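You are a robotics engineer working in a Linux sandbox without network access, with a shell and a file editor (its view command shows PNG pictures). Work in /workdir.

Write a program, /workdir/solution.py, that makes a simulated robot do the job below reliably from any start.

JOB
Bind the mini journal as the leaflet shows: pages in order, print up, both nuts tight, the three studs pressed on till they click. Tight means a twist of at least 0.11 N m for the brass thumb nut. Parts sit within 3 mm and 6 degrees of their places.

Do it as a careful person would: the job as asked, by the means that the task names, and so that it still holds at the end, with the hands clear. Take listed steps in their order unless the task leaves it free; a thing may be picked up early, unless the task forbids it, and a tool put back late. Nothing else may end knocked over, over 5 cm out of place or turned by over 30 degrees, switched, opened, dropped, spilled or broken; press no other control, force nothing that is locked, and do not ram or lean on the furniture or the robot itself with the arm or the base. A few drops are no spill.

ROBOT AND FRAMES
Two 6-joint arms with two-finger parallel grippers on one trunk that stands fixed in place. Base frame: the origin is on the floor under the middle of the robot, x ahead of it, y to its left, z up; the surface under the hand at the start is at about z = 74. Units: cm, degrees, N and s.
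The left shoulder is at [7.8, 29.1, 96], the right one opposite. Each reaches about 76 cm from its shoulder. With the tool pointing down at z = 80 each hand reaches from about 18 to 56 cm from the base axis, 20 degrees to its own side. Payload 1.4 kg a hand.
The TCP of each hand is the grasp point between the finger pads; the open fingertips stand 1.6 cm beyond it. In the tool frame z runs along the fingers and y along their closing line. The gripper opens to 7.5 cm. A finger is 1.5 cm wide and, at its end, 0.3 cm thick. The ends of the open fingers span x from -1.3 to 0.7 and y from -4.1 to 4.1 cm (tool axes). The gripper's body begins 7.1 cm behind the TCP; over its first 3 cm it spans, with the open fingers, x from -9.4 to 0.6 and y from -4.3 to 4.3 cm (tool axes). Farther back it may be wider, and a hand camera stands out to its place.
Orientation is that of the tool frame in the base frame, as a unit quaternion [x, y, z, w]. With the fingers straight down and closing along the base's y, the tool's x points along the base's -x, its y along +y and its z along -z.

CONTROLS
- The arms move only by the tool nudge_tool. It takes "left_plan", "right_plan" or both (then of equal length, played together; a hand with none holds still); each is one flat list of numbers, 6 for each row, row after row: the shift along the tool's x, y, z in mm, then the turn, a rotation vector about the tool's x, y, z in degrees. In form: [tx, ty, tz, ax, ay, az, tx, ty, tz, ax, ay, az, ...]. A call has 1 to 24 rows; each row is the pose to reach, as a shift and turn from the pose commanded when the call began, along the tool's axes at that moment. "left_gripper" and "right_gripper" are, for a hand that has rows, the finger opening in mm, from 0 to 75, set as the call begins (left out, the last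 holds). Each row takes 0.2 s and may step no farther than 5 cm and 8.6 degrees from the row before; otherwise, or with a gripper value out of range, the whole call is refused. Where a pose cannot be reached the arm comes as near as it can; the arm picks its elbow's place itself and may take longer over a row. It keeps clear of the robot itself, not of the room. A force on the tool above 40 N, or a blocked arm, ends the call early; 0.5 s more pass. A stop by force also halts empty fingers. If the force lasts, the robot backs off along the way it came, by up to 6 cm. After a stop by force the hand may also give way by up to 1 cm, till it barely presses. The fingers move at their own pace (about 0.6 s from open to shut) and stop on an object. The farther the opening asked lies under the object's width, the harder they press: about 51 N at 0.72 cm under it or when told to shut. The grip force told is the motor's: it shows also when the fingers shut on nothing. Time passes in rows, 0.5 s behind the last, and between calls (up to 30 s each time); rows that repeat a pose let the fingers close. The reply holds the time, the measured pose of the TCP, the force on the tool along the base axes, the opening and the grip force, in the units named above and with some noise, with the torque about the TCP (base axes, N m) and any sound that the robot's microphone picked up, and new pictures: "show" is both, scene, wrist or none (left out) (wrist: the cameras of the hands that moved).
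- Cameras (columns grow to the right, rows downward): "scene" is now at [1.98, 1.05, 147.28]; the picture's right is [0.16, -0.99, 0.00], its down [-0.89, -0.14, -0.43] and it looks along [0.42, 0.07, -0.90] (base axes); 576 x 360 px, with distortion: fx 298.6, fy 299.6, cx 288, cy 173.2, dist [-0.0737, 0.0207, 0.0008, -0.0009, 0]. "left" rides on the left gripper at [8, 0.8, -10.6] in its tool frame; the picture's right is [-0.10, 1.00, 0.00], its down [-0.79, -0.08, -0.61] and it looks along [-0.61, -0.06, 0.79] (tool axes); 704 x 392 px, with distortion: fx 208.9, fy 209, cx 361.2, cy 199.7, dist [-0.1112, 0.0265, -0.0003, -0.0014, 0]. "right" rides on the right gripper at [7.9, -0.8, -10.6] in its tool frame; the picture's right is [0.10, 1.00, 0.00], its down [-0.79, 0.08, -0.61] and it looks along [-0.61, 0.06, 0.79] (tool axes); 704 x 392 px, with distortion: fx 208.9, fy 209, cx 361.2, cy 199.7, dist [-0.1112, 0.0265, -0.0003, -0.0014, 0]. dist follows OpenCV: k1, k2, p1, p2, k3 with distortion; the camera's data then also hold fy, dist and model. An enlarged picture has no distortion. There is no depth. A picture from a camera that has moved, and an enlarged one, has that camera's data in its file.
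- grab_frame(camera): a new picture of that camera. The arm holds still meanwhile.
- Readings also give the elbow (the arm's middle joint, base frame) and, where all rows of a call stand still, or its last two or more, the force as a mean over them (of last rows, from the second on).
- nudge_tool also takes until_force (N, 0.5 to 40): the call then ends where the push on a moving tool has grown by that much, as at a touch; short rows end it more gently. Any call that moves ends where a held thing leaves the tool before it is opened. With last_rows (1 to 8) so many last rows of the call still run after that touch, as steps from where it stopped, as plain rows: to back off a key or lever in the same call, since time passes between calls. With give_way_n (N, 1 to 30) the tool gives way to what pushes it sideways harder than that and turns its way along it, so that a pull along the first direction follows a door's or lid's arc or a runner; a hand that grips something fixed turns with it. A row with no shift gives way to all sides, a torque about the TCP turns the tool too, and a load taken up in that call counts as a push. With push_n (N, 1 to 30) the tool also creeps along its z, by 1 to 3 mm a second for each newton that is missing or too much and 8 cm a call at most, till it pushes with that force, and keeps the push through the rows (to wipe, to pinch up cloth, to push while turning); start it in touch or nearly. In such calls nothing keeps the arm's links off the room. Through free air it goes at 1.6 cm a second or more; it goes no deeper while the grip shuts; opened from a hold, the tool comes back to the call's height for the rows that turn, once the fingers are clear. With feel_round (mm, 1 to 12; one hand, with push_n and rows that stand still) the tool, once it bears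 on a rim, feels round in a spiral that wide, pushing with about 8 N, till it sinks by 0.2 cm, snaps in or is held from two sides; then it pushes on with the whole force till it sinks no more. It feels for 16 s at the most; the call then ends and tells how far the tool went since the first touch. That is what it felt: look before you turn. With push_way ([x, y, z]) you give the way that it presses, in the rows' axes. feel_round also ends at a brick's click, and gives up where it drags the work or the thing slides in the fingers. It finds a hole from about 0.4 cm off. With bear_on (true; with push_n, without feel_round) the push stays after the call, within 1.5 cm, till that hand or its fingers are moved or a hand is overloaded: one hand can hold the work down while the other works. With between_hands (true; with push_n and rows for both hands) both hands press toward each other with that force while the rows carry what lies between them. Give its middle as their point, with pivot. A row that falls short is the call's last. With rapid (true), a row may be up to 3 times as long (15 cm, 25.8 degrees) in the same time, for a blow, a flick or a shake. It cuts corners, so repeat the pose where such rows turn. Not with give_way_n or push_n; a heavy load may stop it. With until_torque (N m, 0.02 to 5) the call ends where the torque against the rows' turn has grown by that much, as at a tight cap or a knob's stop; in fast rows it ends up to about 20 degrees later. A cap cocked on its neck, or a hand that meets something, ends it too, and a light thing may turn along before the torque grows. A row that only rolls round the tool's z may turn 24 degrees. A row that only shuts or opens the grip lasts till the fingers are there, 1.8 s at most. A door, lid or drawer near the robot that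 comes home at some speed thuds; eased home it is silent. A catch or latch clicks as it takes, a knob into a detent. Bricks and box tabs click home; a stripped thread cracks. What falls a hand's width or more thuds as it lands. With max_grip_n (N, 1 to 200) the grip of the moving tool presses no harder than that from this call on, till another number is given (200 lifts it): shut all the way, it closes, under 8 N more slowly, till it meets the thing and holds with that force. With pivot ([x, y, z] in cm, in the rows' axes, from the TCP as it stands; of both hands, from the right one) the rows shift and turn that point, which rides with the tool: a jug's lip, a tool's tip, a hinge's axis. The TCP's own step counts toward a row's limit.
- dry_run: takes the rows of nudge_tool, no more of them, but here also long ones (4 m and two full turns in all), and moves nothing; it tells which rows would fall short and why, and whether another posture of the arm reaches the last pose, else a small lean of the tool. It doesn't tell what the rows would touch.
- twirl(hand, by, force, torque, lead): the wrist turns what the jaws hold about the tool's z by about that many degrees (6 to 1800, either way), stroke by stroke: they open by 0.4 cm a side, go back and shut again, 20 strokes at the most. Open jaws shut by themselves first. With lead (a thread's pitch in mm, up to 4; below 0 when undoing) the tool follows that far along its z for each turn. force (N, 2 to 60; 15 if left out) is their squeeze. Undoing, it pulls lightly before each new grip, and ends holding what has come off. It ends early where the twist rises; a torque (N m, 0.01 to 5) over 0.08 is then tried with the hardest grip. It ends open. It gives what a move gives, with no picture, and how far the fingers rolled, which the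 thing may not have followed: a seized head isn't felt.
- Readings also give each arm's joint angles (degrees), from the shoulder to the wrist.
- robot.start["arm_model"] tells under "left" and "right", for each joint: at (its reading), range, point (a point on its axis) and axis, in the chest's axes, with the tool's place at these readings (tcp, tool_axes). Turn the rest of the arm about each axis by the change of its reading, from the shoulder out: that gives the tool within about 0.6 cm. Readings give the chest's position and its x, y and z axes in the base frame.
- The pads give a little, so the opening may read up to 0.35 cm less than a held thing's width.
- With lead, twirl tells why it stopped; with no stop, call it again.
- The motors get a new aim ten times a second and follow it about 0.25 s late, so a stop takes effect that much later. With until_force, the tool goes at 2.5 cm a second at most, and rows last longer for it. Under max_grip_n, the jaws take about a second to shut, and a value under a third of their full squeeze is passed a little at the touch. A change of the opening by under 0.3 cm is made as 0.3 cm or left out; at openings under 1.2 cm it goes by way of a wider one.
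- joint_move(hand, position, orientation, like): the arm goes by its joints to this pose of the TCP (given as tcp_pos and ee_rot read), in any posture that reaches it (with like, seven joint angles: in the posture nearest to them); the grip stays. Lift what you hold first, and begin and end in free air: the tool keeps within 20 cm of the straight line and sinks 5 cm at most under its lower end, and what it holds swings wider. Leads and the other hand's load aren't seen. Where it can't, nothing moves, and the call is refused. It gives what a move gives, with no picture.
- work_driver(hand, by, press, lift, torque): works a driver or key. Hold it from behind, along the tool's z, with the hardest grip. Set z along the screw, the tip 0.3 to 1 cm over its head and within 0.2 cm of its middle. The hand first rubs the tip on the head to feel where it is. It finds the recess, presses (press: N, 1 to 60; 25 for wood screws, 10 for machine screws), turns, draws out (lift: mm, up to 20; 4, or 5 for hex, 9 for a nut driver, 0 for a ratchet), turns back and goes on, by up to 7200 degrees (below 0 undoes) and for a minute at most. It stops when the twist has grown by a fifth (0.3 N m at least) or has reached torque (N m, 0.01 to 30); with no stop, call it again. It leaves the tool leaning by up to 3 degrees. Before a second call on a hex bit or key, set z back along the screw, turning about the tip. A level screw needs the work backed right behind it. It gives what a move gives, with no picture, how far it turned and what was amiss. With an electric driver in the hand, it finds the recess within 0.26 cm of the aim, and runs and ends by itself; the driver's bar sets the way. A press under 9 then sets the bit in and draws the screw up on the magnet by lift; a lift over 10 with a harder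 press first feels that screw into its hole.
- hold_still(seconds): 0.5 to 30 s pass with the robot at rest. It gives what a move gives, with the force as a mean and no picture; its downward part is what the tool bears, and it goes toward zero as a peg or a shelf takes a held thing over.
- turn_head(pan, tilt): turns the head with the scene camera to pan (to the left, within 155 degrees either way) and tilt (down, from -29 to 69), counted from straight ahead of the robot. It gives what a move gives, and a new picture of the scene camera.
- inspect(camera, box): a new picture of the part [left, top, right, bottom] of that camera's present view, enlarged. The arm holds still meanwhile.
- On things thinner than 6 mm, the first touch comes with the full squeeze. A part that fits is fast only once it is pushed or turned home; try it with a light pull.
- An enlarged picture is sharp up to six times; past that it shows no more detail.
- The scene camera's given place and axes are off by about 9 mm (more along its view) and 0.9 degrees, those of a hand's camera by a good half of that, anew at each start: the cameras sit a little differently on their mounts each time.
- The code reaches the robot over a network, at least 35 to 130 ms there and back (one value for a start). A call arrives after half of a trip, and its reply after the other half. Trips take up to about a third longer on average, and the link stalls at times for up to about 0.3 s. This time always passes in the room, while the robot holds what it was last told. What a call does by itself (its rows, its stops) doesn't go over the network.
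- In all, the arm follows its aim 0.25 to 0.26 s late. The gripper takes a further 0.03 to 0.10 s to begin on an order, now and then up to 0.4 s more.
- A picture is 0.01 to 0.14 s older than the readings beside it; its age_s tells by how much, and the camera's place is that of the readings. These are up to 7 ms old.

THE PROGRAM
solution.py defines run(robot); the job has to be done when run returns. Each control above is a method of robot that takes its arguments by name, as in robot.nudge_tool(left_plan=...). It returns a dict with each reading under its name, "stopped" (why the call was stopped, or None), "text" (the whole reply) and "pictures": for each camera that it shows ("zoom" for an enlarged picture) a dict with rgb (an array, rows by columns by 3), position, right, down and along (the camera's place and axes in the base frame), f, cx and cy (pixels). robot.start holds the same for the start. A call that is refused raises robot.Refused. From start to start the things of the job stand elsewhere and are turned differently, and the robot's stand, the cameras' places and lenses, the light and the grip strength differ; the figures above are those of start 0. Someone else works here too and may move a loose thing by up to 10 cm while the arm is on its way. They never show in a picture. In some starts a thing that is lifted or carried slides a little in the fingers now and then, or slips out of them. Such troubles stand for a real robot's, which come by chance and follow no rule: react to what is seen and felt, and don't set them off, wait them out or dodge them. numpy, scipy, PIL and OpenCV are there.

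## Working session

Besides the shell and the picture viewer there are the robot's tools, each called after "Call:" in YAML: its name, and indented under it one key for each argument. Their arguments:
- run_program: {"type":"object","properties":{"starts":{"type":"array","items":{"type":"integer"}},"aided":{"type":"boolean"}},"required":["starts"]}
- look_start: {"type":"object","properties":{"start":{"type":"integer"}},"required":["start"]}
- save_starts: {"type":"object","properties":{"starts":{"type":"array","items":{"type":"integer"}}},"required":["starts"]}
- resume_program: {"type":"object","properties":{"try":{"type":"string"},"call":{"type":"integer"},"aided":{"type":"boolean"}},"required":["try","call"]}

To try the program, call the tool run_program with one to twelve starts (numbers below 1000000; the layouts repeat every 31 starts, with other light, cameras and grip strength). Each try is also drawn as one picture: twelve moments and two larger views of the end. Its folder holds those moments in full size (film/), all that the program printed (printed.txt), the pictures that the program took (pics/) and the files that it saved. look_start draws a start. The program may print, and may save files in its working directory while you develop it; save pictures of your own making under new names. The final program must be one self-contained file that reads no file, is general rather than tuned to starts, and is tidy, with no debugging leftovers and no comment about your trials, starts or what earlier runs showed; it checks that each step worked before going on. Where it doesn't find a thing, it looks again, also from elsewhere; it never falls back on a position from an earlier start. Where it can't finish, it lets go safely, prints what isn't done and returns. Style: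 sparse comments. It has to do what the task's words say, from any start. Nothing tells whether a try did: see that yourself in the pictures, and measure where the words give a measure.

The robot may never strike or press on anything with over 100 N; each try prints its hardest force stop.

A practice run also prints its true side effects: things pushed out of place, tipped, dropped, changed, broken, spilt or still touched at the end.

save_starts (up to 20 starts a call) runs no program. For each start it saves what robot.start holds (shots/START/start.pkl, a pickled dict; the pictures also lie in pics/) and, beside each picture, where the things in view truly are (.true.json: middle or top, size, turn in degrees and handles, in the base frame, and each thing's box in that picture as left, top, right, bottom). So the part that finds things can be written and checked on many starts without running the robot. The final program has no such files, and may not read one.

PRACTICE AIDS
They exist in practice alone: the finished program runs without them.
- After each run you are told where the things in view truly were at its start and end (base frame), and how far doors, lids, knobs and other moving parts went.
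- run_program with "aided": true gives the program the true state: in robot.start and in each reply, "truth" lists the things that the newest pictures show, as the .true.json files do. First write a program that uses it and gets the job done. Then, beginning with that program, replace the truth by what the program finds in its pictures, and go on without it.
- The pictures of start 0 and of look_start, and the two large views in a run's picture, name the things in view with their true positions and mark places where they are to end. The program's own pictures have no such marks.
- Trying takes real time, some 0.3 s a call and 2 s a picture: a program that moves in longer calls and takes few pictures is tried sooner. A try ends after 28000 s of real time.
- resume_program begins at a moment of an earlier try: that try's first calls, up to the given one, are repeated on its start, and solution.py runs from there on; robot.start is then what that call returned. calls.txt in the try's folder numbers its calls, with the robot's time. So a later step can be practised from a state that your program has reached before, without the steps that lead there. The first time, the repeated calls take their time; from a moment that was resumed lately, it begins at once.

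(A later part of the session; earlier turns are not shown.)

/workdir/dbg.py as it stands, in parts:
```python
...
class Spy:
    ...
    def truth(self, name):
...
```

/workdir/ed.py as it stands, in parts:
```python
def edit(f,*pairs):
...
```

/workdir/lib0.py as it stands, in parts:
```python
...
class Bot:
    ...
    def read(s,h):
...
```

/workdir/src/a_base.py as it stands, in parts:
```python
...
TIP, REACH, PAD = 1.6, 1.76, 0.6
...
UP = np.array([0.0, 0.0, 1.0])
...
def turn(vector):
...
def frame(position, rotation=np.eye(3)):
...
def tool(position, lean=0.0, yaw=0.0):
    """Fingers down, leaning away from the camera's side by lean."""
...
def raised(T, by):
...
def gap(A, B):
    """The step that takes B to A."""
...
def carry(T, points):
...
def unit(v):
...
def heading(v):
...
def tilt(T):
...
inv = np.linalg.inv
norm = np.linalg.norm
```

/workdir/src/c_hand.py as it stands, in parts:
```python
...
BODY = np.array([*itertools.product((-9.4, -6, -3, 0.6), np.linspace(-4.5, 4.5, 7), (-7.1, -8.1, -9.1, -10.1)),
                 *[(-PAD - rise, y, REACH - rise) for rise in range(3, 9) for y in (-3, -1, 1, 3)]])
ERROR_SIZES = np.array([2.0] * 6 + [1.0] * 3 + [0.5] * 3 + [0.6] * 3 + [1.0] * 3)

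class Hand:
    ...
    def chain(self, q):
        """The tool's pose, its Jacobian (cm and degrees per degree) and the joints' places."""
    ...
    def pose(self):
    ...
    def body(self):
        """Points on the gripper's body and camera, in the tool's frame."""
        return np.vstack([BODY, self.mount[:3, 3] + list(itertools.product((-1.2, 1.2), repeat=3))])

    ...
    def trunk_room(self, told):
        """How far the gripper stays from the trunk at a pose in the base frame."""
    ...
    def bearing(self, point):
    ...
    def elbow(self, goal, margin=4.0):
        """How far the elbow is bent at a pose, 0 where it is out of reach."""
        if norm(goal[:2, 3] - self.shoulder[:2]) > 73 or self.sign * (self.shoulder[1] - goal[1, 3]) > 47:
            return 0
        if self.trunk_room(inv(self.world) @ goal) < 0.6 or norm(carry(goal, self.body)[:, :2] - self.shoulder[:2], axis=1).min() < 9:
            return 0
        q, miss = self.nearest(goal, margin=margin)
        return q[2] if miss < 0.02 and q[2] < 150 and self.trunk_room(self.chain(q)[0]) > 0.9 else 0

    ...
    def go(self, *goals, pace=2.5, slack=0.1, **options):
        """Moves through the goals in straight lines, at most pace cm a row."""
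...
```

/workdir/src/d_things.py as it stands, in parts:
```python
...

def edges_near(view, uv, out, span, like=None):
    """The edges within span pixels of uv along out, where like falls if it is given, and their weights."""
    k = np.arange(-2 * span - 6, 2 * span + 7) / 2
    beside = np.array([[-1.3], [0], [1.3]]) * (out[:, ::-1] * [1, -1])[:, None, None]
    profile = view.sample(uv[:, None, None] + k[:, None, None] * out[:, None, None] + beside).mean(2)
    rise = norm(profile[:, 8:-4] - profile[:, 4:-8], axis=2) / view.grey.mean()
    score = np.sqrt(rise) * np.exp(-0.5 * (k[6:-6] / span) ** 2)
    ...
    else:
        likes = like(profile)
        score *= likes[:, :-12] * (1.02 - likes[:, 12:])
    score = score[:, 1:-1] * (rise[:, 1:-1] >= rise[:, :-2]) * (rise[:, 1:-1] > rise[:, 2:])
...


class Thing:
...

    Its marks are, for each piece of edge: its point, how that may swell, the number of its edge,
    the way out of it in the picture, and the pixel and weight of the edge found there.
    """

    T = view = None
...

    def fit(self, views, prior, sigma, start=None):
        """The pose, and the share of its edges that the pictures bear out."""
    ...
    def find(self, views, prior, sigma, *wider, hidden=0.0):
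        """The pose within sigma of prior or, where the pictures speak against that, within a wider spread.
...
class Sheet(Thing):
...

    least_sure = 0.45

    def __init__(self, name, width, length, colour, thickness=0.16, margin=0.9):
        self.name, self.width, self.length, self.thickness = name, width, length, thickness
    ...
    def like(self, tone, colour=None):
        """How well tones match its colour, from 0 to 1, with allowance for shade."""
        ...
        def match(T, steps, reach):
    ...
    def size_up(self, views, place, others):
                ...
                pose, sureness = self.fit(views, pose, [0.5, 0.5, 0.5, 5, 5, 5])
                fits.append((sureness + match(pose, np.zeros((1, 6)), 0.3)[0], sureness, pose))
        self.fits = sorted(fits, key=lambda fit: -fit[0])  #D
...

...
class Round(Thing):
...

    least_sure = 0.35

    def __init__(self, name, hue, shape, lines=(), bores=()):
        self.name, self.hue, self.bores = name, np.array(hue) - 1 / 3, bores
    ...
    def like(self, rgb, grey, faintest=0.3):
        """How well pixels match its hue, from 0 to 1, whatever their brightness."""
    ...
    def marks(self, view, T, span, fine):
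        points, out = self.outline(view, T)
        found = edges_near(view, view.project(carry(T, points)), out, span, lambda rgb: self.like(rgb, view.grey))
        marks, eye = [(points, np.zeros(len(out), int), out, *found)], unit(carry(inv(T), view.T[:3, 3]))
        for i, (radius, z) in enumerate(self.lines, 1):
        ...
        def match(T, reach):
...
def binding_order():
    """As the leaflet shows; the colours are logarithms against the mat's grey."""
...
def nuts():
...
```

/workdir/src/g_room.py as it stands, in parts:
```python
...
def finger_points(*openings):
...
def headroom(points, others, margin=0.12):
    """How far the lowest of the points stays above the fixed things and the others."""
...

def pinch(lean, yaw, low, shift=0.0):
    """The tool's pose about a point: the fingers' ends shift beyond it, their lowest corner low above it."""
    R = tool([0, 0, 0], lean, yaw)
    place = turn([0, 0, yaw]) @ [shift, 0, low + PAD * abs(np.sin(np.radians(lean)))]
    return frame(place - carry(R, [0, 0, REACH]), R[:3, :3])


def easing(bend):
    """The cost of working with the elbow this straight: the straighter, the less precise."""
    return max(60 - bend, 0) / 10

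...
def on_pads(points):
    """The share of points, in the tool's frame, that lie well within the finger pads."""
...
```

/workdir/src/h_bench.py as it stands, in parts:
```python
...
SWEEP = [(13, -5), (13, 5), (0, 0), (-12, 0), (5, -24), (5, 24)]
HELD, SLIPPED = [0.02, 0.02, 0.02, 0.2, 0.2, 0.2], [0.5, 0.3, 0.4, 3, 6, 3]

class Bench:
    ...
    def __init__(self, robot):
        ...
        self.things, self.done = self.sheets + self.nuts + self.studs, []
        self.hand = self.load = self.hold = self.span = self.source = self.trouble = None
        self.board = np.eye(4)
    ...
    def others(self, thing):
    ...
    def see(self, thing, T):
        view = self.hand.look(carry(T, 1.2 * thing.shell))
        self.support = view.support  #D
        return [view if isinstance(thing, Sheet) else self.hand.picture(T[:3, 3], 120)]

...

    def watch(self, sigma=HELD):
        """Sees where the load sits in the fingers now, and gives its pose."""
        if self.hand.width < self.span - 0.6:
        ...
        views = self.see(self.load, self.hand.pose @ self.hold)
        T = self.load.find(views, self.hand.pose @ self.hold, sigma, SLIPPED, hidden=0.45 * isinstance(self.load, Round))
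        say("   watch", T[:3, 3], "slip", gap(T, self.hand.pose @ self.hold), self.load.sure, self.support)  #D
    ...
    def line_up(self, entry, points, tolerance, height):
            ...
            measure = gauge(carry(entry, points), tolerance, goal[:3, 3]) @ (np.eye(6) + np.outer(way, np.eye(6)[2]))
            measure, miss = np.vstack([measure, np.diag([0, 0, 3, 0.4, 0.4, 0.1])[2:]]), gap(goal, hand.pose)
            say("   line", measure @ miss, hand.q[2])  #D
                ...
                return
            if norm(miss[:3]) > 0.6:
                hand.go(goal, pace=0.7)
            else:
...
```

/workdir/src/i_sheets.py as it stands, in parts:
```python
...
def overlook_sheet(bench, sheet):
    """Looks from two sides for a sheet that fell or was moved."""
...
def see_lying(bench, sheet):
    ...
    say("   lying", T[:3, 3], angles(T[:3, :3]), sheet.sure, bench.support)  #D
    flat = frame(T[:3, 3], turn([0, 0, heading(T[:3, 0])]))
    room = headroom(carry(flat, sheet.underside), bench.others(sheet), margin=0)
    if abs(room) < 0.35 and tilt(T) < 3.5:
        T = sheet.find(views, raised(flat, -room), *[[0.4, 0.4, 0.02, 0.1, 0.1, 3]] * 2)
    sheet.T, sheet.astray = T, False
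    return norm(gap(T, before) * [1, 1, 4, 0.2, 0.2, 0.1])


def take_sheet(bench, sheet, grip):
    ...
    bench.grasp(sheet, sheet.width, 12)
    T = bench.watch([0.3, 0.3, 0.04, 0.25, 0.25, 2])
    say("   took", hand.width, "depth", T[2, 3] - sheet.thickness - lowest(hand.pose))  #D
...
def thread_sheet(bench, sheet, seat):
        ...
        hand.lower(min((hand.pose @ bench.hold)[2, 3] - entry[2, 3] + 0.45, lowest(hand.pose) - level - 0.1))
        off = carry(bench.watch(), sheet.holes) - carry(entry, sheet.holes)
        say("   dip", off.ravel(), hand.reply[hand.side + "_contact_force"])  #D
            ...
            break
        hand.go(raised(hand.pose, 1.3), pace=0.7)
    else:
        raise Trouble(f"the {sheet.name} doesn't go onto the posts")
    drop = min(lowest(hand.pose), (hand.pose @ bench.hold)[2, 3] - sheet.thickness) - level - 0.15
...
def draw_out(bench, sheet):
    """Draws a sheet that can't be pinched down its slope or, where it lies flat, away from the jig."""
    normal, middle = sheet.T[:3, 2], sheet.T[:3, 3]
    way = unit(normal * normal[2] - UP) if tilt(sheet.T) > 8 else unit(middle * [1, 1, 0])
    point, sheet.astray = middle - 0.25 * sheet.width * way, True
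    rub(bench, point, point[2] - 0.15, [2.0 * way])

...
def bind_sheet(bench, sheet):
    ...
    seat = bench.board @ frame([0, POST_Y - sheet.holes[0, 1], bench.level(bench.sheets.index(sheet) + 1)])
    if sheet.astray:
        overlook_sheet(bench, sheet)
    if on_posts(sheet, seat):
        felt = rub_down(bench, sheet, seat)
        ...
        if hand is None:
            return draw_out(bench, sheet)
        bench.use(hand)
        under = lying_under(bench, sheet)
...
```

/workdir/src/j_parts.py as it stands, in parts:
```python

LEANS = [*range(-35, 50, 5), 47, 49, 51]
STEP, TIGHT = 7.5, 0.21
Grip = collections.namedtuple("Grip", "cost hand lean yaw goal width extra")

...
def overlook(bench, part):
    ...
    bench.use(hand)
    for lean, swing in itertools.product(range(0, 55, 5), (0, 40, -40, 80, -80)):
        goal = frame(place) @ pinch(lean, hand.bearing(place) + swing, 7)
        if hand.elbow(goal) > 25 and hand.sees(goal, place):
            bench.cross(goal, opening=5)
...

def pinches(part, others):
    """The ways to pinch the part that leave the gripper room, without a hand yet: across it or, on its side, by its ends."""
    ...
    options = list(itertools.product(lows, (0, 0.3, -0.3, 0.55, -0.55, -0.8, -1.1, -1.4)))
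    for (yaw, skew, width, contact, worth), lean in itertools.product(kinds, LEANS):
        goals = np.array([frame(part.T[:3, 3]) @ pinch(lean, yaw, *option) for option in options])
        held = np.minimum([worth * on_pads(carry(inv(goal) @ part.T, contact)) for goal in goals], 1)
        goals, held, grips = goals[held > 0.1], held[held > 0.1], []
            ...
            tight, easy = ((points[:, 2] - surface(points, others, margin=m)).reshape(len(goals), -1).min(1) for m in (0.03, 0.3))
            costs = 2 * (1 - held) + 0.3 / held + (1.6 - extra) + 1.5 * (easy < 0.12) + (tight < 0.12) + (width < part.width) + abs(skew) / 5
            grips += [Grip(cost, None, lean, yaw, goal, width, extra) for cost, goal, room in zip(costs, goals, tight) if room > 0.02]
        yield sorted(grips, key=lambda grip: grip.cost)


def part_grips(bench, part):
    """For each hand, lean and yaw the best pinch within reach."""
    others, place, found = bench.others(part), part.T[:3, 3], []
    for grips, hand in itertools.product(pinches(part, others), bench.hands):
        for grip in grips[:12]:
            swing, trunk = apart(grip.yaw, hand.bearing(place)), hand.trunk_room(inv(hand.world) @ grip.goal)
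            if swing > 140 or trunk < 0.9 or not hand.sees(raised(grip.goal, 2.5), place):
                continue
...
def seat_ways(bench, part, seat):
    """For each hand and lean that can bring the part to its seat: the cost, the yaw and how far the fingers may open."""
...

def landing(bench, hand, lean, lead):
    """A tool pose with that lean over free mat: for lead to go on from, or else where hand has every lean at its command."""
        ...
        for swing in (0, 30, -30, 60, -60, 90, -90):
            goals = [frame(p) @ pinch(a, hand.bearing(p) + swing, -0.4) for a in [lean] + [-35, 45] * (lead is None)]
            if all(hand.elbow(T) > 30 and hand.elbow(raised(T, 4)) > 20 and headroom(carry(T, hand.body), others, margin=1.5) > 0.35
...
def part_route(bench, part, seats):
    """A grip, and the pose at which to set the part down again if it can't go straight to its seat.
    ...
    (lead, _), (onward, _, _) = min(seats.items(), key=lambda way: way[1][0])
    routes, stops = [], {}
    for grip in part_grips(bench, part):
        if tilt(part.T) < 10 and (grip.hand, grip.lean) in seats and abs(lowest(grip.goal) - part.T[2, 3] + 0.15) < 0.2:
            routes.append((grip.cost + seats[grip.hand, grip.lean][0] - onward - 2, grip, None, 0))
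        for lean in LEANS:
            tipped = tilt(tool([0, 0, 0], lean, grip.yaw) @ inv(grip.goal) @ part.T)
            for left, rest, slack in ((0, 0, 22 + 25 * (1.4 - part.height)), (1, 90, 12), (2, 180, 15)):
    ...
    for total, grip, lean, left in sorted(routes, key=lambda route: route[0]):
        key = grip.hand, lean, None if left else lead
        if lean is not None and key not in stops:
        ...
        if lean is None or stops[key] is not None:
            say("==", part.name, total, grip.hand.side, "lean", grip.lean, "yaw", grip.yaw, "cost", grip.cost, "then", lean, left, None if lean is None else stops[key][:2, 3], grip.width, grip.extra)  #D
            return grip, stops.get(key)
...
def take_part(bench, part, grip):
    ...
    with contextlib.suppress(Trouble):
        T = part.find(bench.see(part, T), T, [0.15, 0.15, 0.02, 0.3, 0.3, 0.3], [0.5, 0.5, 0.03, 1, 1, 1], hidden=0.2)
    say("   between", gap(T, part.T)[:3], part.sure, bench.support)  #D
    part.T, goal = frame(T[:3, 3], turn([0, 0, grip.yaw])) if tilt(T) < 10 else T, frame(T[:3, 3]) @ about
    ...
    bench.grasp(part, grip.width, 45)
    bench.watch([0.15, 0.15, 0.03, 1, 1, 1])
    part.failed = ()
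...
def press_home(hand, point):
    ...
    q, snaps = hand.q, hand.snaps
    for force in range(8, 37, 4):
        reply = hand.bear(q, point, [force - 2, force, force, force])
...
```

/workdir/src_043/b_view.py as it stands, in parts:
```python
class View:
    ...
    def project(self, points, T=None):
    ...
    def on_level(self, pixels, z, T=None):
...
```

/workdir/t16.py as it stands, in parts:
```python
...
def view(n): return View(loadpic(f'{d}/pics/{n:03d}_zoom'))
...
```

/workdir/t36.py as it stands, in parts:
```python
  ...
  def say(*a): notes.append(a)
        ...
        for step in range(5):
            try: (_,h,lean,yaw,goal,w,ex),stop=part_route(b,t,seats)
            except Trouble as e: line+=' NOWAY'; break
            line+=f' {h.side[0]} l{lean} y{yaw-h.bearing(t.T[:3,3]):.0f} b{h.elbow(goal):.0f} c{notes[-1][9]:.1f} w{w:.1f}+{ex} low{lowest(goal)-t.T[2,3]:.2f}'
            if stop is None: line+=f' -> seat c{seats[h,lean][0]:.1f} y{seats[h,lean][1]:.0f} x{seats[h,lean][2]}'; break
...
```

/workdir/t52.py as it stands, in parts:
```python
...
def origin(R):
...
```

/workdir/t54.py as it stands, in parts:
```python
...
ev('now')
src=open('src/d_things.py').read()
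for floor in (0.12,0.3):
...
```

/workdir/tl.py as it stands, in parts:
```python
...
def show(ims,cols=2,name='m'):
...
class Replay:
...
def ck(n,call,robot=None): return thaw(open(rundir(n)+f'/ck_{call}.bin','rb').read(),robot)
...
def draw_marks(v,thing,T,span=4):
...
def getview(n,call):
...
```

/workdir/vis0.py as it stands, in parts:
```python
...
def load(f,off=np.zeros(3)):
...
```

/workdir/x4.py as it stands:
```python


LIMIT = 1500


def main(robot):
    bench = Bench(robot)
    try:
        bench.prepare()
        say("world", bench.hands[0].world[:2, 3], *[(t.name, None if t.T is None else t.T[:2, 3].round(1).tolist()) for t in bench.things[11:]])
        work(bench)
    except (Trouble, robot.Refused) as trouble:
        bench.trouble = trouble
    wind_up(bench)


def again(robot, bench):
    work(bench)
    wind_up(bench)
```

```bash
cd /workdir && awk '/DONE cover/{f=1} /DONE spine/{f=0} f' runs/044_start8/dbg.txt | grep -v "line " | cut -c1-170 | head -64
```

```text
[326 529] DONE cover
[326 529] CHECKPOINT 326
[326 529] == spine strip 1.76 right lean 20.0 [-0.6  0.   1.4] [ -7.5 -11.4]
[330 548]    lying [  7.58 -31.47  75.84] [ 0.54 -0.46 -0.05] 0.85 42
[332 551]    lying [  7.52 -31.48  75.89] [ 0.24 -0.01 -0.  ] 0.88 28
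[335 554]    watch [  7.48 -31.48  75.93] slip [-0.07  0.   -0.02  0.01  0.13 -0.01] 0.87 28
[335 554]    took 1.73 depth 0.2
[338 561]    watch [ -7.63 -11.54  77.08] slip [ 0.    0.   -0.    0.    0.03  0.1 ] 0.88 65
[340 563]    set down [ -7.6  -11.42  75.94] 0.26 [ 0.1   0.03  0.04 -0.04 -0.22 -0.09]
[342 566] == spine strip 0.96 left lean 15.0 [-0.46  0.    1.4 ] None
[347 578]    lying [ -7.54 -11.41  75.91] [0.21 0.09 0.19] 0.86 68
[349 580]    lying [ -7.55 -11.41  75.91] [-0.09  0.03  0.2 ] 0.92 58
[351 583]    watch [ -7.52 -11.35  75.89] slip [-0.01 -0.    0.01 -0.   -0.01 -0.03] 0.88 56
[351 583]    took 1.75 depth 0.24
[353 588]    watch [-0.19  1.98 82.86] slip [-0.04  0.01 -0.02  0.   -0.21  0.06] 0.82 101
[355 590]    watch [ 0.02  1.86 81.88] slip [-0.01  0.   -0.   -0.   -0.07  0.08] 0.83 80
[360 596]    watch [-0.01  1.91 81.73] slip [-0.    0.01  0.   -0.   -0.   -0.07] 0.82 81
[365 601]    watch [ 0.11  1.75 81.69] slip [-0.   -0.01  0.   -0.   -0.02  0.08] 0.85 85
[370 607]    watch [ 0.07  1.83 81.67] slip [-0.   -0.    0.    0.   -0.02  0.07] 0.84 83
[372 609]    watch [-0.27  1.98 80.95] slip [-0.13  0.03  0.29 -0.07  1.89 -0.22] 0.8 79
[372 609]    dip [-0.18  0.03 -0.05 -0.18  0.03 -0.37] [-1.1, -0.3, -0.1]
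[374 612]    watch [-0.31  1.97 82.27] slip [-0.05 -0.01 -0.03  0.01 -0.28  0.04] 0.81 92
[376 614]    watch [ 0.07  1.99 81.59] slip [-0.02  0.01 -0.01  0.01 -0.12  0.03] 0.84 76
[381 619]    watch [-0.03  1.88 81.68] slip [-0.   -0.01 -0.    0.01 -0.04  0.19] 0.86 74
[383 621]    watch [ 0.07  1.87 81.88] slip [-0.    0.   -0.    0.01 -0.04  0.06] 0.87 76
[387 627]    watch [-0.02  1.92 81.45] slip [ 0.01  0.01 -0.01  0.01  0.31  0.16] 0.86 75
[387 627]    dip [ 0.06 -0.04  0.31  0.06 -0.01  0.27] [-0.6, 0.3, 2.0]
[389 629]    watch [-0.05  1.94 82.79] slip [ 0.01  0.01 -0.    0.01  0.14 -0.11] 0.85 91
[391 631]    watch [-0.03  2.01 81.56] slip [ 0.   -0.   -0.    0.01  0.02 -0.08] 0.8 76
[393 633]    watch [ 0.03  1.89 81.64] slip [ 0.   -0.01 -0.    0.01  0.    0.06] 0.84 73
[397 639]    watch [-0.02  1.92 81.44] slip [ 0.01  0.   -0.    0.01  0.07  0.07] 0.84 74
[397 639]    dip [ 0.07 -0.03  0.31  0.07 -0.02  0.25] [0.1, 0.0, 3.0]
[399 642]    watch [-0.1   1.95 82.67] slip [ 0.    0.    0.    0.01  0.01 -0.15] 0.85 92
[401 644]    watch [ 0.13  1.74 82.03] slip [ 0.   -0.01 -0.    0.01 -0.01  0.09] 0.88 75
[405 648]    watch [ 0.05  1.9  81.66] slip [ 0.01  0.   -0.01  0.01  0.26  0.04] 0.84 76
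[409 654]    watch [ 0.04  1.92 81.43] slip [ 0.01  0.01  0.    0.01  0.08 -0.18] 0.83 76
[409 654]    dip [ 0.13 -0.01  0.3   0.13 -0.03  0.24] [-5.8, 2.0, 2.1]
[410 657] TROUBLE the spine strip doesn't go onto the posts
[416 667]    watch [ -7.65 -11.41  77.05] slip [ 0.02 -0.02  0.01  0.    0.14  0.06] 0.85 72
[418 669]    set down [ -7.53 -11.41  76.06] 0.35 [ 0.05 -0.01 -0.07 -0.17 -0.17  0.18]
[420 672] == spine strip 0.93 left lean 15.0 [-0.46  0.    1.4 ] None
[423 676]    lying [ -7.36 -11.44  75.95] [ 0.27  0.29 -0.48] 0.88 71
[425 678]    lying [ -7.35 -11.45  75.92] [ 0.    0.08 -0.49] 0.87 59
[427 680]    watch [ -7.3  -11.48  75.89] slip [ 0.02  0.    0.03 -0.01 -0.13 -0.1 ] 0.86 60
[427 680]    took 1.73 depth 0.29
[429 685]    watch [-0.32  1.93 82.83] slip [-0.04  0.01 -0.02  0.   -0.25 -0.01] 0.83 95
[431 687]    watch [ 0.05  1.86 81.66] slip [-0.01 -0.01 -0.    0.   -0.09  0.08] 0.83 78
[433 690]    watch [-0.29  2.01 81.05] slip [-0.16  0.07  0.32  0.8   1.85  0.37] 0.82 76
[433 690]    dip [-0.19  0.03  0.01 -0.2   0.09 -0.24] [-2.0, 0.7, -0.6]
[435 692]    watch [-0.28  1.96 82.58] slip [-0.05 -0.01 -0.03  0.01 -0.12 -0.03] 0.83 92
[437 694]    watch [-0.01  1.76 81.58] slip [-0.02 -0.01 -0.02  0.    0.04  0.04] 0.86 75
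[442 700]    watch [ 0.1   1.83 81.78] slip [-0.   -0.   -0.01  0.    0.03  0.02] 0.86 74
[446 706]    watch [ 0.21  1.82 81.34] slip [ 0.11 -0.02 -0.12  0.8   0.64 -0.01] 0.9 74
[446 706]    dip [ 0.29 -0.13  0.18  0.29 -0.14  0.19] [1.2, -0.4, 3.7]
[448 708]    watch [ 0.3   1.75 82.7 ] slip [ 0.   -0.    0.    0.    0.03 -0.06] 0.87 91
[450 710]    watch [ 0.02  1.76 81.78] slip [ 0.    0.    0.    0.   -0.    0.02] 0.88 76
[455 716]    watch [ 0.2   1.82 81.79] slip [ 0.    0.    0.    0.   -0.   -0.02] 0.91 75
[457 718]    watch [ 0.07  1.88 81.67] slip [-0.    0.   -0.   -0.   -0.    0.01] 0.88 74
[459 720]    watch [-0.48  2.06 80.81] slip [-0.27  0.07  0.21 -0.2   0.59  0.34] 0.75 77
[459 720]    dip [-0.39  0.1  -0.28 -0.4   0.13 -0.42] [2.1, -0.6, -0.9]
[461 722]    watch [-0.53  2.08 82.08] slip [ 0.02 -0.01  0.01 -0.01  0.22 -0.15] 0.79 80
[463 724]    watch [ 0.01  1.81 81.73] slip [ 0.03 -0.02  0.01  0.    0.27 -0.09] 0.88 77
[465 725]    watch [ 0.07  1.89 81.74] slip [ 0.01 -0.01 -0.   -0.    0.14 -0.07] 0.85 74
[469 732]    watch [ 0.25  1.87 81.38] slip [ 0.18 -0.03 -0.19  0.15 -0.13  0.  ] 0.9 74
```

```bash
cd /workdir && cat > t55.py <<'E'
import sys; __name__='x'
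exec(open('t53.py').read()); exec(open('t52.py').read().split('out=[]')[0].split("import re")[1])
s=binding_order()[-1]; ims=[]
for run,n in (('44_8',370),('44_8',372),('44_8',459),('44_6',305)):
    R=Replay(run); o=origin(R); v=getview(run,n); R.i=n; t=R.truth('strip')[0]; T=frame(np.array(t[0])-o+0.08*UP,turn([0,0,t[1]+90])); print(T[:3,3],t)
    F,sure=s.fit([v],T,[0.1,0.1,0.02,.2,.2,1]); print(gap(F,T),sure,s.shares)
    G,sure=s.fit([v],F,SLIPPED); print(gap(G,T),sure,s.shares)
    im=draw_marks(v,s,F,7); c=v.project(T[:3,3]).astype(int); x=max(c[0]-110,0); ims.append(cv2.resize(im[:,x:x+220],None,fx=1.8,fy=1.8))
show(ims,4)
E
python3 t55.py
```

```text
[ 0.1   1.8  81.68] ([52.6, 10.3, 81.6], -90.0, 0)
[-0.04  0.03  0.    0.   -0.08  0.58] 0.8381944444444445 [0.7  0.77 1.   1.   0.94 0.62]
[-0.09  0.05  0.06  0.65  0.08  0.85] 0.875 [0.77 0.73 1.   1.   1.   0.75]
[-0.1   1.9  80.68] ([52.4, 10.4, 80.6], -90.0, 1)
[ 0.04  0.07 -0.01 -0.    0.37  0.49] 0.7368055555555556 [0.57 0.67 1.   1.   0.5  0.69]
[-0.2   0.09  0.3   1.28  2.7   0.66] 0.7923611111111111 [0.73 0.83 1.   1.   0.69 0.5 ]
[-0.1   1.9  80.58] ([52.4, 10.4, 80.5], -90.0, 1)
[ 0.02  0.14 -0.01 -0.    0.33  0.71] 0.71875 [0.8  0.7  1.   1.   0.5  0.31]
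[-0.13  0.15  0.13  0.17  1.65  0.56] 0.7291666666666666 [0.8  0.7  1.   1.   0.5  0.38]
[  7.5  -31.5   75.88] ([55.0, -33.0, 75.8], -90.0, 0)
[ 0.03  0.03  0.    0.   -0.06 -0.04] 0.8021825396825397 [0.63 0.73 1.   0.57 0.88 1.  ]
[ 0.06  0.03 -0.02  0.67 -0.24 -0.08] 0.8442460317460316 [0.63 0.7  1.   0.86 0.88 1.  ]
```

View /workdir/pics/m.png

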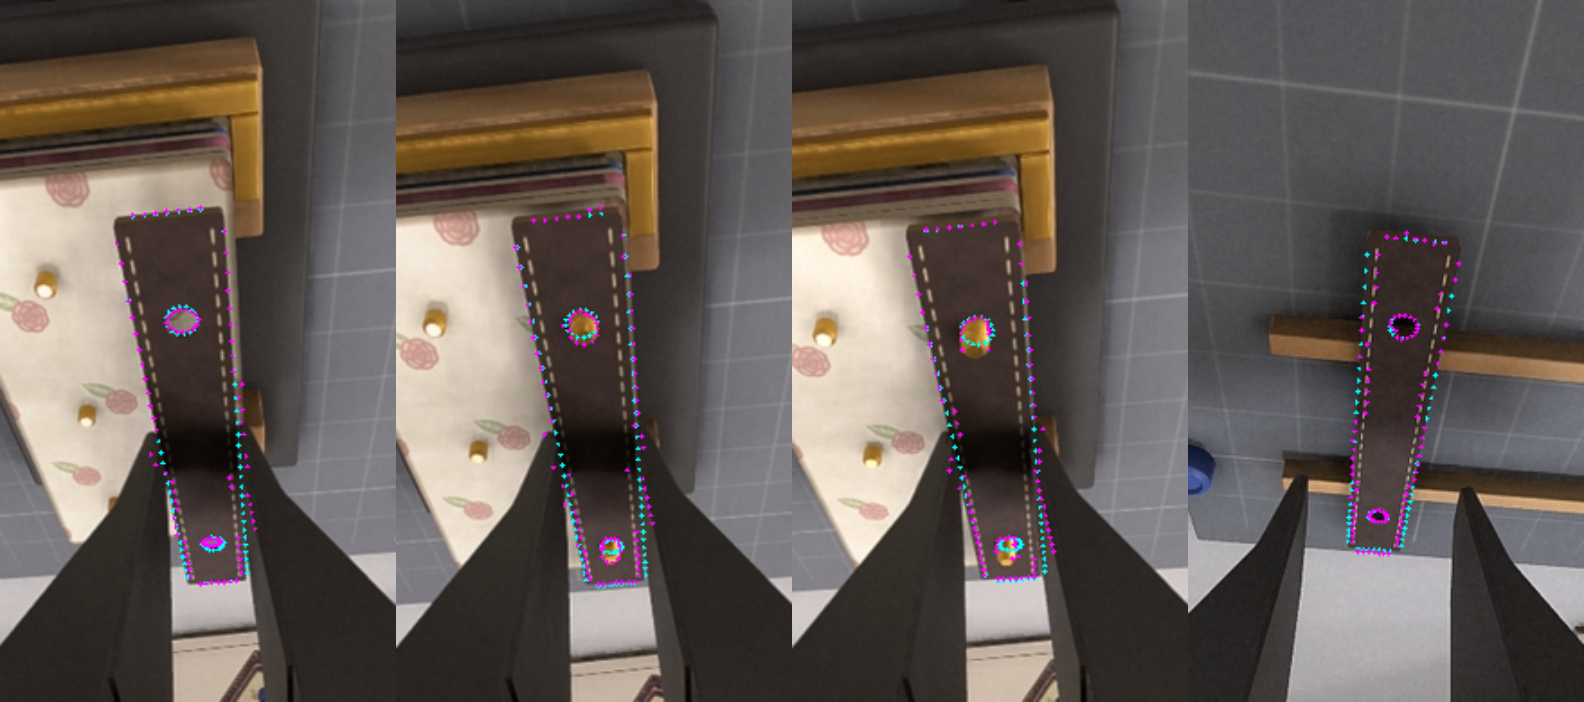

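```bash
cd /workdir && cp -r src src_044 && python3 - <<'E'
exec(open('ed.py').read())
edit('src/c_hand.py',
("return np.vstack([BODY, self.mount[:3, 3] + list(itertools.product((-1.2, 1.2), repeat=3))])","return np.vstack([BODY, carry(self.mount, CAMERA)])"),
("ERROR_SIZES = ","CAMERA = np.array([*itertools.product((-1.2, 0, 1.2), (-1.2, 1.2), (-2.4, -1.2, 0))])\nERROR_SIZES = "),
("self.trunk_room(inv(self.world) @ goal) < 0.6 or","self.trunk_room(inv(self.world) @ goal) < 0.5 or"),
("self.trunk_room(self.chain(q)[0]) > 0.9 else 0","self.trunk_room(self.chain(q)[0]) > 0.6 else 0"))
edit('src/d_things.py',
('''def edges_near(view, uv, out, span, like=None):
    """The edges within span pixels of uv along out, where like falls if it is given, and their weights."""''',
'''def edges_near(view, uv, out, span, like=None, plain=0.0):
    """The edges within span pixels of uv along out, and their weights.

    With like, those where it falls count fully, and other strong ones by plain.
    """'''),
("score *= likes[:, :-12] * (1.02 - likes[:, 12:])","score *= np.maximum(likes[:, :-12], plain * (rise > 0.1)) * (1.02 - likes[:, 12:])"),
("out, span, lambda rgb: self.like(rgb, view.grey))\n        marks, eye","out, span, lambda rgb: self.like(rgb, view.grey), 0.3)\n        marks, eye"),
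('''    least_sure = 0.45

''','''    least_sure, slip, hidden = 0.45, [0.15, 0.3, 0.4, 3, 6, 3], 0.0

'''),
('''    least_sure = 0.35

''','''    least_sure, slip, hidden = 0.4, [0.06, 0.06, 0.4, 2, 2, 2], 0.4

'''),
('''    the way out of it in the picture, and the pixel and weight of the edge found there.
''','''    the way out of it in the picture, and the pixel and weight of the edge found there.
    In the fingers it may shift and turn by slip, and the share hidden of its edges doesn't show.
'''),
("fits.append((sureness + match(pose, np.zeros((1, 6)), 0.3)[0], sureness, pose))","fits.append((sureness + match(pose, np.zeros((1, 6)), 0.3)[0] + 0.04 * pose[0, 0], sureness, pose))"))
edit('src/g_room.py',
('''def pinch(lean, yaw, low, shift=0.0):
    """The tool's pose about a point: the fingers' ends shift beyond it, their lowest corner low above it."""
    R = tool([0, 0, 0], lean, yaw)
    place = turn([0, 0, yaw]) @ [shift, 0, low + PAD * abs(np.sin(np.radians(lean)))]
    return frame(place - carry(R, [0, 0, REACH]), R[:3, :3])
''','''def pinch(lean, yaw, low, shift=0.0, bank=0.0):
    """The tool's pose about a point: the fingers' ends shift beyond it, their lowest corner low above it.

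    A bank about the fingers' direction swings the camera up and aside, which lets the hand lean farther.
    """
    R = tool([0, 0, 0], lean, yaw)
    place = turn([0, 0, yaw]) @ [shift, 0, low + PAD * abs(np.sin(np.radians(lean)))]
    T = frame(place - carry(R, [0, 0, REACH]), R[:3, :3])
    return frame([0, 0, 0], turn(bank * R[:3, 2])) @ T if bank else T
'''),
("return max(60 - bend, 0) / 10","return max(60 - bend, 0) / 10 + max(25 - bend, 0) / 3"))
edit('src/h_bench.py',
("HELD, SLIPPED = [0.02, 0.02, 0.02, 0.2, 0.2, 0.2], [0.5, 0.3, 0.4, 3, 6, 3]","HELD = [0.02, 0.02, 0.02, 0.2, 0.2, 0.2]"),
("        self.support = view.support  #D\n","        self.support = view.support\n"),
("self.hand = self.load = self.hold = self.span = self.source = self.trouble = None","self.hand = self.load = self.hold = self.span = self.source = self.support = self.trouble = None"),
('''    def watch(self, sigma=HELD):
        """Sees where the load sits in the fingers now, and gives its pose."""''','''    def watch(self, sigma=HELD, slip=None, hidden=0.0):
        """Sees where the load sits in the fingers now, and gives its pose."""'''),
("sigma, SLIPPED, hidden=0.45 * isinstance(self.load, Round))","sigma, slip or self.load.slip, hidden=hidden + self.load.hidden)"),
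("np.diag([0, 0, 3, 0.4, 0.4, 0.1])","np.diag([0, 0, 3, 0.25, 0.25, 0.1])"),
("            if norm(miss[:3]) > 0.6:\n","            if norm(miss[:3]) > 0.6 or norm(miss[3:5]) > 3:\n"))
edit('src/i_sheets.py',
('''    flat = frame(T[:3, 3], turn([0, 0, heading(T[:3, 0])]))
    room = headroom(carry(flat, sheet.underside), bench.others(sheet), margin=0)
    if abs(room) < 0.35 and tilt(T) < 3.5:
        T = sheet.find(views, raised(flat, -room), *[[0.4, 0.4, 0.02, 0.1, 0.1, 3]] * 2)
''','''    flat = frame(T[:3, 3], turn([0, 0, heading(T[:3, 0])]))
    room = headroom(carry(flat, sheet.underside), bench.others(sheet), margin=0)
    flat[:3, 3] = views[0].on_level(views[0].project(T[:3, 3]), T[2, 3] - room)
    flat, sureness = sheet.fit(views, flat, [0.4, 0.4, 0.02, 0.1, 0.1, 3])
    say("   flat", room, sureness)  #D
    if abs(room) < 1.4 and tilt(T) < 10 and sureness > sheet.sure - (0.25 if abs(room) < 0.35 and tilt(T) < 3.5 else 0.14):
        T = flat
'''),
("T = bench.watch([0.3, 0.3, 0.04, 0.25, 0.25, 2])","T = bench.watch([0.3, 0.3, 0.04, 0.25, 0.25, 2], [0.5, 0.3, 0.2, 2, 3, 3])"),
("off = carry(bench.watch(), sheet.holes)","off = carry(bench.watch(hidden=0.25), sheet.holes)"),
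('''        hand.go(raised(hand.pose, 1.3), pace=0.7)
''','''        hand.go(raised(hand.pose, 1.3), pace=0.7)
        bench.watch([0.06, 0.04, 0.08, 0.5, 0.8, 0.5])
'''),
('''    if sheet.astray:
        overlook_sheet(bench, sheet)
''','''    looked = sheet.astray
    if looked:
        overlook_sheet(bench, sheet)
'''),
('''            return draw_out(bench, sheet)
''','''            if looked:
                draw_out(bench, sheet)
            sheet.astray = True
            return False
'''),
('''    point, sheet.astray = middle - 0.25 * sheet.width * way, True
''','''    point = middle - 0.25 * sheet.width * way
'''),
('''"""Draws a sheet that can't be pinched down its slope or, where it lies flat, away from the jig."""''','''"""Draws a sheet that can't be pinched down its slope or, where it lies flat, toward the near rails."""'''),
("else unit(middle * [1, 1, 0])","else unit(([-7.5, 18 * np.sign(middle[1]), 0] - middle) * [1, 1, 0])"))
edit('src/j_parts.py',
('''LEANS = [*range(-35, 50, 5), 47, 49, 51]
''','''LEANS = [*range(-35, 50, 5), 47, 49, 51]
LEVEL, BANKED = [(lean, 0) for lean in LEANS], [*itertools.product(range(43, 62, 3), (15, -15, 25, -25, 35, -35))]
'''),
('"cost hand lean yaw goal width extra"','"cost hand lean yaw bank goal width extra"'),
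('''    for lean, swing in itertools.product(range(0, 55, 5), (0, 40, -40, 80, -80)):
        goal = frame(place) @ pinch(lean, hand.bearing(place) + swing, 7)
''','''    for back, lean, swing in itertools.product((0, 3, 6, 9), range(0, 50, 5), (0, 40, -40, 80, -80)):
        goal = frame(place) @ pinch(lean, hand.bearing(place) + swing, 7, -back)
'''),
("def pinches(part, others):","def pinches(part, others, stances):"),
('''    for (yaw, skew, width, contact, worth), lean in itertools.product(kinds, LEANS):
        goals = np.array([frame(part.T[:3, 3]) @ pinch(lean, yaw, *option) for option in options])
''','''    for (yaw, skew, width, contact, worth), (lean, bank) in itertools.product(kinds, stances):
        if bank and abs((yaw + 180) % 360 - 180) > 60:
            continue
        goals = np.array([frame(part.T[:3, 3]) @ pinch(lean, yaw, *option, bank) for option in options])
'''),
('''+ (width < part.width) + abs(skew) / 5
            grips += [Grip(cost, None, lean, yaw, goal, width, extra) for''','''+ (width < part.width)
            costs += abs(skew) / 5 + abs(bank) / 15
            grips += [Grip(cost, None, lean, yaw, bank, goal, width, extra) for'''),
("def part_grips(bench, part):","def part_grips(bench, part, stances):"),
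("itertools.product(pinches(part, others), bench.hands)","itertools.product(pinches(part, others, stances), bench.hands)"),
("trunk < 0.9 or not","trunk < 0.7 or not"),
("def landing(bench, hand, lean, lead):","def landing(bench, hand, lean, lead, bank=0.0):"),
("goals = [frame(p) @ pinch(a, hand.bearing(p) + swing, -0.4) for a in [lean] + [-35, 45] * (lead is None)]",
 "goals = [frame(p) @ pinch(a, hand.bearing(p) + swing, -0.4 + abs(b) / 40, 0, b) for a, b in [(lean, bank)] + [(-35, 0), (45, 0)] * (lead is None)]"),
('''    routes, stops = [], {}
    for grip in part_grips(bench, part):
        if tilt(part.T) < 10 and (grip.hand''','''    routes, stops, grips = [], {}, part_grips(bench, part, LEVEL)
    if min((grip.cost for grip in grips), default=np.inf) > 4:
        grips += part_grips(bench, part, BANKED)
    for grip in grips:
        if tilt(part.T) < 10 and not grip.bank and (grip.hand'''),
("tipped = tilt(tool([0, 0, 0], lean, grip.yaw) @ inv(grip.goal) @ part.T)","tipped = tilt(pinch(lean, grip.yaw, 0, 0, grip.bank / 2) @ inv(grip.goal) @ part.T)"),
("key = grip.hand, lean, None if left else lead","key = grip.hand, lean, None if left else lead, grip.bank / 2"),
('"yaw", grip.yaw, "cost", grip.cost, "then", lean, left, None if lean is None else stops[key][:2, 3], grip.width, grip.extra)','"yaw", grip.yaw, "cost", grip.cost, "then", lean, left, None if lean is None else stops[key][:2, 3], grip.width, grip.extra, "bank", grip.bank)'),
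('''        T = part.find(bench.see(part, T), T, [0.15, 0.15, 0.02, 0.3, 0.3, 0.3], [0.5, 0.5, 0.03, 1, 1, 1], hidden=0.2)
''','''        views = bench.see(part, T)
        sag = 0.02 + 0.3 / (2 + bench.support)
        T = part.find(views, T, [0.15, 0.15, sag, 0.3, 0.3, 0.3], [0.5, 0.5, sag, 1, 1, 1], hidden=0.2)
'''),
("bench.watch([0.15, 0.15, 0.03, 1, 1, 1])","bench.watch([0.15, 0.15, 0.03, 1, 1, 1], [0.4, 0.4, 0.05 + abs(grip.bank) / 200, *[3 + abs(grip.bank) / 3] * 3])"),
("for force in range(8, 37, 4):","for force in range(8, 33, 4):"))
edit('t36.py',("(_,h,lean,yaw,goal,w,ex),stop","(_,h,lean,yaw,bank,goal,w,ex),stop"),("l{lean} y","l{lean} k{bank} y"))
E
./build.sh x4.py; cat > t56.py <<'E'
import sys; args=sys.argv[1:]; __name__='x'
exec(open('tl.py').read()); say=print
b=ck(args[0],int(args[1]),Replay(args[0])); part=b.nuts[1]; part.T=frame([float(args[2]),float(args[3]),74.7])
t=time.time()
for st in (LEVEL,BANKED):
    g=sorted(part_grips(b,part,st),key=lambda g:g.cost); print(len(g),time.time()-t)
    for x in g[:8]: print('  ',round(x.cost,2),x.hand.side,x.lean,x.yaw,x.bank,x.extra,'bend %.0f'%x.hand.elbow(x.goal),'pads %.2f'%on_pads(carry(inv(x.goal)@part.T,part.waist)),carry(inv(x.goal),part.T[:3,3]),'body %.2f'%headroom(carry(x.goal,x.hand.body),b.others(part),0.4),'fing %.2f'%headroom(carry(x.goal,finger_points(x.width+x.extra)),b.others(part),0.1))
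part_route(b,part,seat_ways(b,part,frame([3.6,1.9,80.82])))
E
(python3 t56.py 44_8 699 16.3 -12.6 > /tmp/a.txt 2>&1 &); python3 t56.py 44_25 539 16.8 -8.2; sleep 3; cat /tmp/a.txt
```

```text
1 12.64707064628601
   8.79 right 51 10 0 1.6 bend 15 pads 0.25 [0.75 0.   1.98] body 0.23 fing 0.95
22 19.72623610496521
   5.58 right 49 20 25 1.0 bend 27 pads 0.49 [0.54 0.   1.83] body 0.59 fing 0.15
   5.78 right 49 10 25 1.0 bend 25 pads 0.49 [0.54 0.   1.83] body 0.59 fing 0.15
   6.51 right 52 20 35 1.0 bend 43 pads 0.25 [0.75 0.   1.97] body 0.43 fing 0.14
   6.92 left 52 340 -35 1.0 bend 35 pads 0.25 [ 0.75 -0.    1.97] body 1.04 fing 0.14
   7.1 right 49 20 35 1.0 bend 33 pads 0.24 [0.73 0.   1.99] body 1.13 fing 0.18
   7.33 right 49 20 15 1.6 bend 21 pads 0.49 [0.54 0.   1.83] body 0.46 fing 0.30
   7.39 right 52 20 25 1.6 bend 40 pads 0.25 [ 0.75 -0.    1.97] body 0.11 fing 0.26
   7.41 left 52 350 -15 1.6 bend 20 pads 0.50 [0.56 0.   1.81] body 0.38 fing 0.29
== far nut 8.040344766942836 right lean 49 yaw 20 cost 5.577389645156978 then 47 0 [-13.51  -7.92] 1.78 1.0 bank 25
9 12.443628787994385
   2.32 right 49 10 0 1.6 bend 33 pads 0.74 [ 0.35 -0.    1.67] body 0.48 fing 0.40
   2.83 right 49 20 0 1.0 bend 35 pads 0.73 [0.51 0.   1.48] body 0.48 fing 0.40
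   3.86 right 47 20 0 1.0 bend 22 pads 0.73 [0.51 0.   1.49] body 1.01 fing 0.44
   3.9 right 47 10 0 1.6 bend 20 pads 0.74 [0.34 0.   1.67] body 1.01 fing 0.44
   4.59 right 51 20 0 1.6 bend 42 pads 0.48 [ 0.71 -0.    1.63] body 0.21 fing 0.62
   4.63 right 51 10 0 1.6 bend 41 pads 0.50 [ 0.55 -0.    1.82] body 0.21 fing 0.62
   5.18 right 51 0 0 1.6 bend 31 pads 0.50 [0.55 0.   1.82] body 0.21 fing 0.70
   5.66 right 49 30 0 1.0 bend 33 pads 0.48 [0.7  0.   1.64] body 0.12 fing 0.26
40 19.00440239906311
   3.68 right 49 20 15 1.6 bend 39 pads 0.49 [ 0.54 -0.    1.83] body 0.72 fing 0.30
   3.77 right 49 10 15 1.6 bend 39 pads 0.49 [0.54 0.   1.83] body 0.72 fing 0.30
   3.94 right 49 30 15 1.6 bend 35 pads 0.49 [ 0.54 -0.    1.83] body 0.72 fing 0.30
   4.49 right 46 20 15 1.0 bend 24 pads 0.73 [0.34 0.   1.67] body 1.27 fing 0.13
   4.84 right 49 20 25 1.0 bend 41 pads 0.49 [0.54 0.   1.83] body 0.85 fing 0.15
   5.18 right 49 30 25 1.0 bend 35 pads 0.49 [0.54 0.   1.83] body 0.85 fing 0.15
   5.37 right 49 10 25 1.6 bend 43 pads 0.24 [ 0.73 -0.    1.99] body 1.09 fing 0.15
   5.49 right 46 20 25 1.0 bend 29 pads 0.48 [ 0.52 -0.    1.84] body 1.64 fing 0.18
== far nut 3.950648628631373 right lean 49 yaw 10 cost 2.3173152952980396 then 49 0 [-13.57  -7.9 ] 1.78 1.6 bank 0Traceback (most recent call last):
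  File "<stdin>", line 141, in <module>
  File "<string>", line 3, in edit
FileNotFoundError: [Errno 2] No such file or directory: 'src/t36.py'
```

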